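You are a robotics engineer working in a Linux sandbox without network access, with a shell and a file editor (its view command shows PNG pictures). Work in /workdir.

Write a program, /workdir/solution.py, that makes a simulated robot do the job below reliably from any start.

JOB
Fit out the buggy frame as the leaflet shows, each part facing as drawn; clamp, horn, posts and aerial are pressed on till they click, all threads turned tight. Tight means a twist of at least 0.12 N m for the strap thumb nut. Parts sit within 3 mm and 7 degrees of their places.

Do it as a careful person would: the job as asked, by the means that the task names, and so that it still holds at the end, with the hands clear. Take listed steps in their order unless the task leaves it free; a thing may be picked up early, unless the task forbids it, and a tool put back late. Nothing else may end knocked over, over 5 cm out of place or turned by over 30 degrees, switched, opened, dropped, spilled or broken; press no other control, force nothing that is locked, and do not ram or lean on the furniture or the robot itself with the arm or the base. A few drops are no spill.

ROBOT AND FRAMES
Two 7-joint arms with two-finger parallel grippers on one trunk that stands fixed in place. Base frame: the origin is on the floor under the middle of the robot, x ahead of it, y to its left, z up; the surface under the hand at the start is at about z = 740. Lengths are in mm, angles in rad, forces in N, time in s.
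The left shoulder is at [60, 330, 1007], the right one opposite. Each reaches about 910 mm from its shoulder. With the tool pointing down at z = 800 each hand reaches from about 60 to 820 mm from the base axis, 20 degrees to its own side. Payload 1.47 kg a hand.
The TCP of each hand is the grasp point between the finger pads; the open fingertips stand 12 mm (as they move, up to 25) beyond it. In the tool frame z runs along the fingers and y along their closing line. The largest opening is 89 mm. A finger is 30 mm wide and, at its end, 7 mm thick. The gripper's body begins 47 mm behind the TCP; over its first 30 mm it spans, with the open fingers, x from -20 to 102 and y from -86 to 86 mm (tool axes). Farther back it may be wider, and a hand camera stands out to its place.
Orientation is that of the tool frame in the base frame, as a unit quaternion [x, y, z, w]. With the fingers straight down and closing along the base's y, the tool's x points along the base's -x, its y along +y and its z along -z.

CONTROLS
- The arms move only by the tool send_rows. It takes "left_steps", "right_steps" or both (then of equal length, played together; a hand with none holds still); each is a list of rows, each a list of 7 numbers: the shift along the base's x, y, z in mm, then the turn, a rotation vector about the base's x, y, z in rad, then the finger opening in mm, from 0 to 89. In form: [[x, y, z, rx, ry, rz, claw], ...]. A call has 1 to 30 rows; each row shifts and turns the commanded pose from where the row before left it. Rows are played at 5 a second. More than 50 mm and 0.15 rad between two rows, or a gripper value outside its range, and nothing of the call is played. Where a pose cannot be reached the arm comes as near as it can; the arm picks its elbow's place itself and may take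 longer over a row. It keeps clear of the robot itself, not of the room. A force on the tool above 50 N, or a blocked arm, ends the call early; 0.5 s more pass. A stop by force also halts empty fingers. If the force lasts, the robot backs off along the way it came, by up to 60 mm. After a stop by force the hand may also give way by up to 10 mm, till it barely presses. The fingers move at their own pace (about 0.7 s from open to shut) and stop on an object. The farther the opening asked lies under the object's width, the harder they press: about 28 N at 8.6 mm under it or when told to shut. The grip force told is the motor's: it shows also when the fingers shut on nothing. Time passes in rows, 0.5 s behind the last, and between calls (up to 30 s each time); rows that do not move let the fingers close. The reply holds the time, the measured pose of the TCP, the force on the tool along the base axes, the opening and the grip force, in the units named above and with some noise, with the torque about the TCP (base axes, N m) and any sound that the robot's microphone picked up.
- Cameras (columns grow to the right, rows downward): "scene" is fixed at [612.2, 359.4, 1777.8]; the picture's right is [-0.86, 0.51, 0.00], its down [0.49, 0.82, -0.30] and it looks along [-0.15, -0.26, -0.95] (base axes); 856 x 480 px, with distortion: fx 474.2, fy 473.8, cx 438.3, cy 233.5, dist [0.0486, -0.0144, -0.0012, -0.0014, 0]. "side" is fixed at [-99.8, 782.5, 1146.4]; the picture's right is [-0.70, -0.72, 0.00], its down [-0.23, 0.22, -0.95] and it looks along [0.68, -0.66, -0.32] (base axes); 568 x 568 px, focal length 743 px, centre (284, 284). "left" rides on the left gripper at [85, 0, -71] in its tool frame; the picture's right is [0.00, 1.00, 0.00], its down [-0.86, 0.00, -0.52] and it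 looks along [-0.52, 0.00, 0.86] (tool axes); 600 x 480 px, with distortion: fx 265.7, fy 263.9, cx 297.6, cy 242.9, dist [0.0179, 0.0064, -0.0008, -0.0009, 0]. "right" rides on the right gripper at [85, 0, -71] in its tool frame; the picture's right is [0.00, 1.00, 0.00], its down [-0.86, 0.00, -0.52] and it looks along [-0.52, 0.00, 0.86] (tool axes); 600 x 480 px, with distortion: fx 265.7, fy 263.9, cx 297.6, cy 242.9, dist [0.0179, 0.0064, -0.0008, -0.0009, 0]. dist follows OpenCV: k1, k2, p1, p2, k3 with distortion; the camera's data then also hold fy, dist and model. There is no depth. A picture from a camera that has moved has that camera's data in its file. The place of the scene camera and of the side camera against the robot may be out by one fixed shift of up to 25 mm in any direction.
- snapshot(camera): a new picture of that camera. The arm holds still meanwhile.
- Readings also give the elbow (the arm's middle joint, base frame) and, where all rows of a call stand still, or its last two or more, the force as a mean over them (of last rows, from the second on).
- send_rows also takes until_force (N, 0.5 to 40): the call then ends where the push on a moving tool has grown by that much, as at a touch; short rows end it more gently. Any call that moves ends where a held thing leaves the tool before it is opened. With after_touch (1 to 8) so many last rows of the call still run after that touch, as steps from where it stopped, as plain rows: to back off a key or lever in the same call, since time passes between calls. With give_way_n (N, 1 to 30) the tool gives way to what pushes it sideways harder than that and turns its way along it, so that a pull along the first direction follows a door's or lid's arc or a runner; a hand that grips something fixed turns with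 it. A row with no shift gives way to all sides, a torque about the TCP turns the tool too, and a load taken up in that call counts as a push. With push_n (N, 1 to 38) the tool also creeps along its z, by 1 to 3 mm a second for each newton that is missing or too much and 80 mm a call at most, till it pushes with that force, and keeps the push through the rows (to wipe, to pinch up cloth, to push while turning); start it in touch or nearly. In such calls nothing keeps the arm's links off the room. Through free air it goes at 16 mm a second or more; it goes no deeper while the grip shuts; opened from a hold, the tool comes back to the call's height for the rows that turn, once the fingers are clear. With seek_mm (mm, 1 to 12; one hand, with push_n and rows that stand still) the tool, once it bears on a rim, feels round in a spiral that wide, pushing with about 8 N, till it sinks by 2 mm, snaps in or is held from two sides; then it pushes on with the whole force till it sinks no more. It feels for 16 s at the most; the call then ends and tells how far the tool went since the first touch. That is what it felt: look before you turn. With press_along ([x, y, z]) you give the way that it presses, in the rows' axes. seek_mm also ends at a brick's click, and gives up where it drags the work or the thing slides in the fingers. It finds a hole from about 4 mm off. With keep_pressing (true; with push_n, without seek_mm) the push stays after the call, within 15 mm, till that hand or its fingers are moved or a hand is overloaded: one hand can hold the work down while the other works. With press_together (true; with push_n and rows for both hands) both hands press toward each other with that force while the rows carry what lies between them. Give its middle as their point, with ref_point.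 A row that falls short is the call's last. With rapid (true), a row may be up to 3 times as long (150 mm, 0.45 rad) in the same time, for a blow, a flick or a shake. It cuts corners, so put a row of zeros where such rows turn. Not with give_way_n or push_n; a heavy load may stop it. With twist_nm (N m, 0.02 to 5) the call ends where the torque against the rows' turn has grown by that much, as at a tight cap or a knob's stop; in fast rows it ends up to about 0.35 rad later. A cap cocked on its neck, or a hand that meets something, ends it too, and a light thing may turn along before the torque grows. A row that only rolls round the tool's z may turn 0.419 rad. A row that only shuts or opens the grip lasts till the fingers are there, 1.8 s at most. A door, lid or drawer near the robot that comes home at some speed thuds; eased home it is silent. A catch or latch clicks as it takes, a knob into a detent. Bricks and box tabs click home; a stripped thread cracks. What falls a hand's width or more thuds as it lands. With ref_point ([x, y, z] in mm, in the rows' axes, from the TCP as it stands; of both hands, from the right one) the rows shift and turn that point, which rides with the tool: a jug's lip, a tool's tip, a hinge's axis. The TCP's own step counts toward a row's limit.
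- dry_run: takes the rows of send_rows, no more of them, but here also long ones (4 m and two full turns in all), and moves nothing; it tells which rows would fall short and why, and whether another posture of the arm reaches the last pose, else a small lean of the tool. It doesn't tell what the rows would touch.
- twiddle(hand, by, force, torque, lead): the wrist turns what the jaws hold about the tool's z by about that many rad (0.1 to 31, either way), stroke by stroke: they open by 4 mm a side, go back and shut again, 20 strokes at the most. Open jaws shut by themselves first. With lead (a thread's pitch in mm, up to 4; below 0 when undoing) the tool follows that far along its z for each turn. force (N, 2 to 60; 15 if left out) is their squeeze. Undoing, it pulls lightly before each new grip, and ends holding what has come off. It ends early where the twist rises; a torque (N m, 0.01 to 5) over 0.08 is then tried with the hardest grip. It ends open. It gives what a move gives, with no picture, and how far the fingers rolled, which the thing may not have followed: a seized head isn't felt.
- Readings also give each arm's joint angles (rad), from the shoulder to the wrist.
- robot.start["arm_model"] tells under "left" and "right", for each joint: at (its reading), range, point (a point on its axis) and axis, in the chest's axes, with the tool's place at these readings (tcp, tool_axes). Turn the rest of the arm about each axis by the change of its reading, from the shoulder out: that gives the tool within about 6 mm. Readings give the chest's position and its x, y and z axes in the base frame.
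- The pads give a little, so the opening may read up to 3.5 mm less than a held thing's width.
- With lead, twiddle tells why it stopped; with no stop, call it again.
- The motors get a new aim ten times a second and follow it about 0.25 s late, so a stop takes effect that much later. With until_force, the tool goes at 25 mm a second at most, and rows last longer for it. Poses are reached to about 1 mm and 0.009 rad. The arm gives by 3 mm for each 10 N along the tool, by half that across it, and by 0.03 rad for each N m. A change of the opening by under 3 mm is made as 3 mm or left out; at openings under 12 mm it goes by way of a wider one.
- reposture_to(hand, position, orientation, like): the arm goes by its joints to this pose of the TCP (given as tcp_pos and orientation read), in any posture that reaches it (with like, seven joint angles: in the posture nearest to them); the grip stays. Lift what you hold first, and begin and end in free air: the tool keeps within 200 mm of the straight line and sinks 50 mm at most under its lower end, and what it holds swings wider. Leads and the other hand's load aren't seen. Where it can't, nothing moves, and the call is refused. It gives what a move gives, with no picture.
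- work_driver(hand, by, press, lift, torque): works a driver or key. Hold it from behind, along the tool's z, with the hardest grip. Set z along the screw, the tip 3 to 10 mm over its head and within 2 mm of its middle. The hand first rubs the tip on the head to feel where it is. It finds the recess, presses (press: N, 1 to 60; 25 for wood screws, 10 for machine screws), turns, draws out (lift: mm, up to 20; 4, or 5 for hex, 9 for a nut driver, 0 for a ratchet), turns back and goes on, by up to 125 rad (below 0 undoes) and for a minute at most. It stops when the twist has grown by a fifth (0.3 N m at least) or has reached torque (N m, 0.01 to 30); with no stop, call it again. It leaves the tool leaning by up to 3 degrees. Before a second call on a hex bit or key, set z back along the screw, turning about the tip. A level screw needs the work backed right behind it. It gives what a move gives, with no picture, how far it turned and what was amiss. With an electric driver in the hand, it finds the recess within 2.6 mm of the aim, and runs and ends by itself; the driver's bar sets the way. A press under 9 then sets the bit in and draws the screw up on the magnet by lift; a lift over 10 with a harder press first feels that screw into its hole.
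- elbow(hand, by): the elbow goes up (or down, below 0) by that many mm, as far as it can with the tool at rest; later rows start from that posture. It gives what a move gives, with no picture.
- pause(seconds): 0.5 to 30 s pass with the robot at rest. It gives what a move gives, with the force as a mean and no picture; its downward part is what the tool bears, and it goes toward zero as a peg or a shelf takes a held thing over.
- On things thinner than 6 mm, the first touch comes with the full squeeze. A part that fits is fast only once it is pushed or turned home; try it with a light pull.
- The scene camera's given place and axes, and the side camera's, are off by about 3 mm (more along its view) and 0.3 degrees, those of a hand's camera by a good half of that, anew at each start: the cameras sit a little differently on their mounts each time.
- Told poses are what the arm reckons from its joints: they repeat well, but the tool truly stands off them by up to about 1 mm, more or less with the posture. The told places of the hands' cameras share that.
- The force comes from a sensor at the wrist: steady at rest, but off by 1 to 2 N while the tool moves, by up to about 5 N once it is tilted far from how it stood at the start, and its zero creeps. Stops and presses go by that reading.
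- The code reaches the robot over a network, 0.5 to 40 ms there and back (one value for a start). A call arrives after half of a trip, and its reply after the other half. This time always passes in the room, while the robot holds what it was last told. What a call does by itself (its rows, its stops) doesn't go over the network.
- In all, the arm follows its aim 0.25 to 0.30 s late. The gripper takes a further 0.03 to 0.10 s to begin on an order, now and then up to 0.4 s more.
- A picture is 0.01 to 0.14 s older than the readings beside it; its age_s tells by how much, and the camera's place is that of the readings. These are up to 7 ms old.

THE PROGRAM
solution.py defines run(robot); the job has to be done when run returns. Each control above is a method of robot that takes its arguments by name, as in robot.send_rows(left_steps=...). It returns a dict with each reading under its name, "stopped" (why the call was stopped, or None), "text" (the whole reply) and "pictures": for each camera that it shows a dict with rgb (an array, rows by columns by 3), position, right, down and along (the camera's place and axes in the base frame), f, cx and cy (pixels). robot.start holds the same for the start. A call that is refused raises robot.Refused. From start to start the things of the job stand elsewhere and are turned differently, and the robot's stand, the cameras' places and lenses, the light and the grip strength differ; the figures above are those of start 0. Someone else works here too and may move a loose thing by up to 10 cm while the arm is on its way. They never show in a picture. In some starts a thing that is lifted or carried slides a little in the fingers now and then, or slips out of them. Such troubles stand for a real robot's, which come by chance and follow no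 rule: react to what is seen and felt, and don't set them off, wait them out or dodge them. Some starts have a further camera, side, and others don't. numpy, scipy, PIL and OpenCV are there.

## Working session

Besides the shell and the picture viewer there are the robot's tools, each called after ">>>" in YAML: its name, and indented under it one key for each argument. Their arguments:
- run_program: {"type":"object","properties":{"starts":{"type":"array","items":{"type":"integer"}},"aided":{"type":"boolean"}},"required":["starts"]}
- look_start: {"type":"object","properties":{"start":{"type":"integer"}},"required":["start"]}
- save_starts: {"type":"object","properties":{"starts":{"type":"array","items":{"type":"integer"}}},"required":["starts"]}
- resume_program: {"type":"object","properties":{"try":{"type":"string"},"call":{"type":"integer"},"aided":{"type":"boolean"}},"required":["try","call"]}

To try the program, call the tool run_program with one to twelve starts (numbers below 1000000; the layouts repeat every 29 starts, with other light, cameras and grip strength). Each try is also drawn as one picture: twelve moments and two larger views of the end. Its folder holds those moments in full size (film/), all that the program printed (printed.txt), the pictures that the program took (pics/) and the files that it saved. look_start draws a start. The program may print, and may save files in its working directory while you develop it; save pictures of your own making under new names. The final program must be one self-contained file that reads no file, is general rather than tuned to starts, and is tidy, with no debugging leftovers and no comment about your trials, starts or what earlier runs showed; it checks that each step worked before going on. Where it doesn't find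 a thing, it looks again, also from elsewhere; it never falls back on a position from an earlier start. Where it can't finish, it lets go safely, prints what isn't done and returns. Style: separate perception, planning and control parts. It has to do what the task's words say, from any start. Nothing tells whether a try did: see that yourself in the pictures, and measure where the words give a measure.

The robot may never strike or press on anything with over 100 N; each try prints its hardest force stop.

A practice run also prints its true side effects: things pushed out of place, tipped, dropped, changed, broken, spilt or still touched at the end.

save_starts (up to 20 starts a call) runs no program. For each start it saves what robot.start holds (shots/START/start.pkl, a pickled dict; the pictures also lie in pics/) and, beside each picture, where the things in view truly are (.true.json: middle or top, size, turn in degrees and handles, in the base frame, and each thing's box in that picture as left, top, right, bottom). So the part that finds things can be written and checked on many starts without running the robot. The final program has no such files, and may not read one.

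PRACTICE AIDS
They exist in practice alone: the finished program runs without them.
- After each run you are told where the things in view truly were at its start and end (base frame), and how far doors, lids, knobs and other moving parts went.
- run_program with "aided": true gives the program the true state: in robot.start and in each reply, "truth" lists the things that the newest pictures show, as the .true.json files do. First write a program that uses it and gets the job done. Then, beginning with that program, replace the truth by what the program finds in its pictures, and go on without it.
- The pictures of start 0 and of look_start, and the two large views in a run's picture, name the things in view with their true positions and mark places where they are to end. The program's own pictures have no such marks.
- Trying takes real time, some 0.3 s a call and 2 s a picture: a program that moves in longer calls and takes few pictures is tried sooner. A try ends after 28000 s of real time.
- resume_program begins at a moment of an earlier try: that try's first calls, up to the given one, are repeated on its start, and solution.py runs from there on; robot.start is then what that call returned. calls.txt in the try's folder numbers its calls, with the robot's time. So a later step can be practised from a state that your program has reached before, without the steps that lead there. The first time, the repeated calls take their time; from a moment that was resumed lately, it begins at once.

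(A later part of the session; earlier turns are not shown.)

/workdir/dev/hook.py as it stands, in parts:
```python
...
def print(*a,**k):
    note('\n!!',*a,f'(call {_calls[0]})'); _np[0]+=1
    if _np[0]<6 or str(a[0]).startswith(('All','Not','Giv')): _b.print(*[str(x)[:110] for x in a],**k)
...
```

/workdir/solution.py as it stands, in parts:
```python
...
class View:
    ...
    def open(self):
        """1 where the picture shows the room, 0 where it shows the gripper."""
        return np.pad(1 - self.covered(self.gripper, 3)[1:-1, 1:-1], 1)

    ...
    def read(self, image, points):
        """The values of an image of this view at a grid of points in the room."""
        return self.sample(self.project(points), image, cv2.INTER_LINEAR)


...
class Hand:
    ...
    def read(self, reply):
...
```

```bash
cd /workdir; python3 -c "
import ast
s=open('solution.py').read(); t=ast.parse(s)
print('imports', sorted({(n.module if isinstance(n,ast.ImportFrom) else n.names[0].name) for n in ast.walk(t) if isinstance(n,(ast.Import,ast.ImportFrom))}))
print('longest line', max(map(len,s.splitlines())))
print('run defined', any(isinstance(n,ast.FunctionDef) and n.name=='run' for n in t.body))
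"; echo '--- leftovers:'; grep -nE "DEV|truth|pickle|imwrite|imread|np\.(load|save)|[^_.a-z]open\(|TODO" solution.py; echo '--- prints:'; grep -n "print(" solution.py; echo '--- run 074:'; for d in $(ls -d runs/074_* 2>/dev/null); do echo "$d: $(tail -1 $d/printed.txt)"; done; ls runs | tail -4
```

```text
imports ['contextlib', 'copy', 'cv2', 'dataclasses', 'functools', 'heapq', 'itertools', 'numpy', 'scipy.spatial.transform']
longest line 120
run defined True
--- leftovers:
612:    def open(self):
--- prints:
2547:        print(f"{step.name}: {mishap}")
2595:                print(f"withdrawing: {mishap}")
2608:        print(f"Giving up: {mishap}.")
2611:    print(f"Not done: {', '.join(undone)}." if undone else "All parts are fitted.")
--- run 074:
runs/074_start275: All parts are fitted.
runs/074_start276: All parts are fitted.
runs/074_start277: All parts are fitted.
runs/074_start278: All parts are fitted.
runs/074_start279: All parts are fitted.
runs/074_start280: All parts are fitted.
runs/074_start281: All parts are fitted.
runs/074_start282: All parts are fitted.
runs/074_start283: All parts are fitted.
runs/074_start284: All parts are fitted.
074_start282
074_start283
074_start284
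075_start279
```

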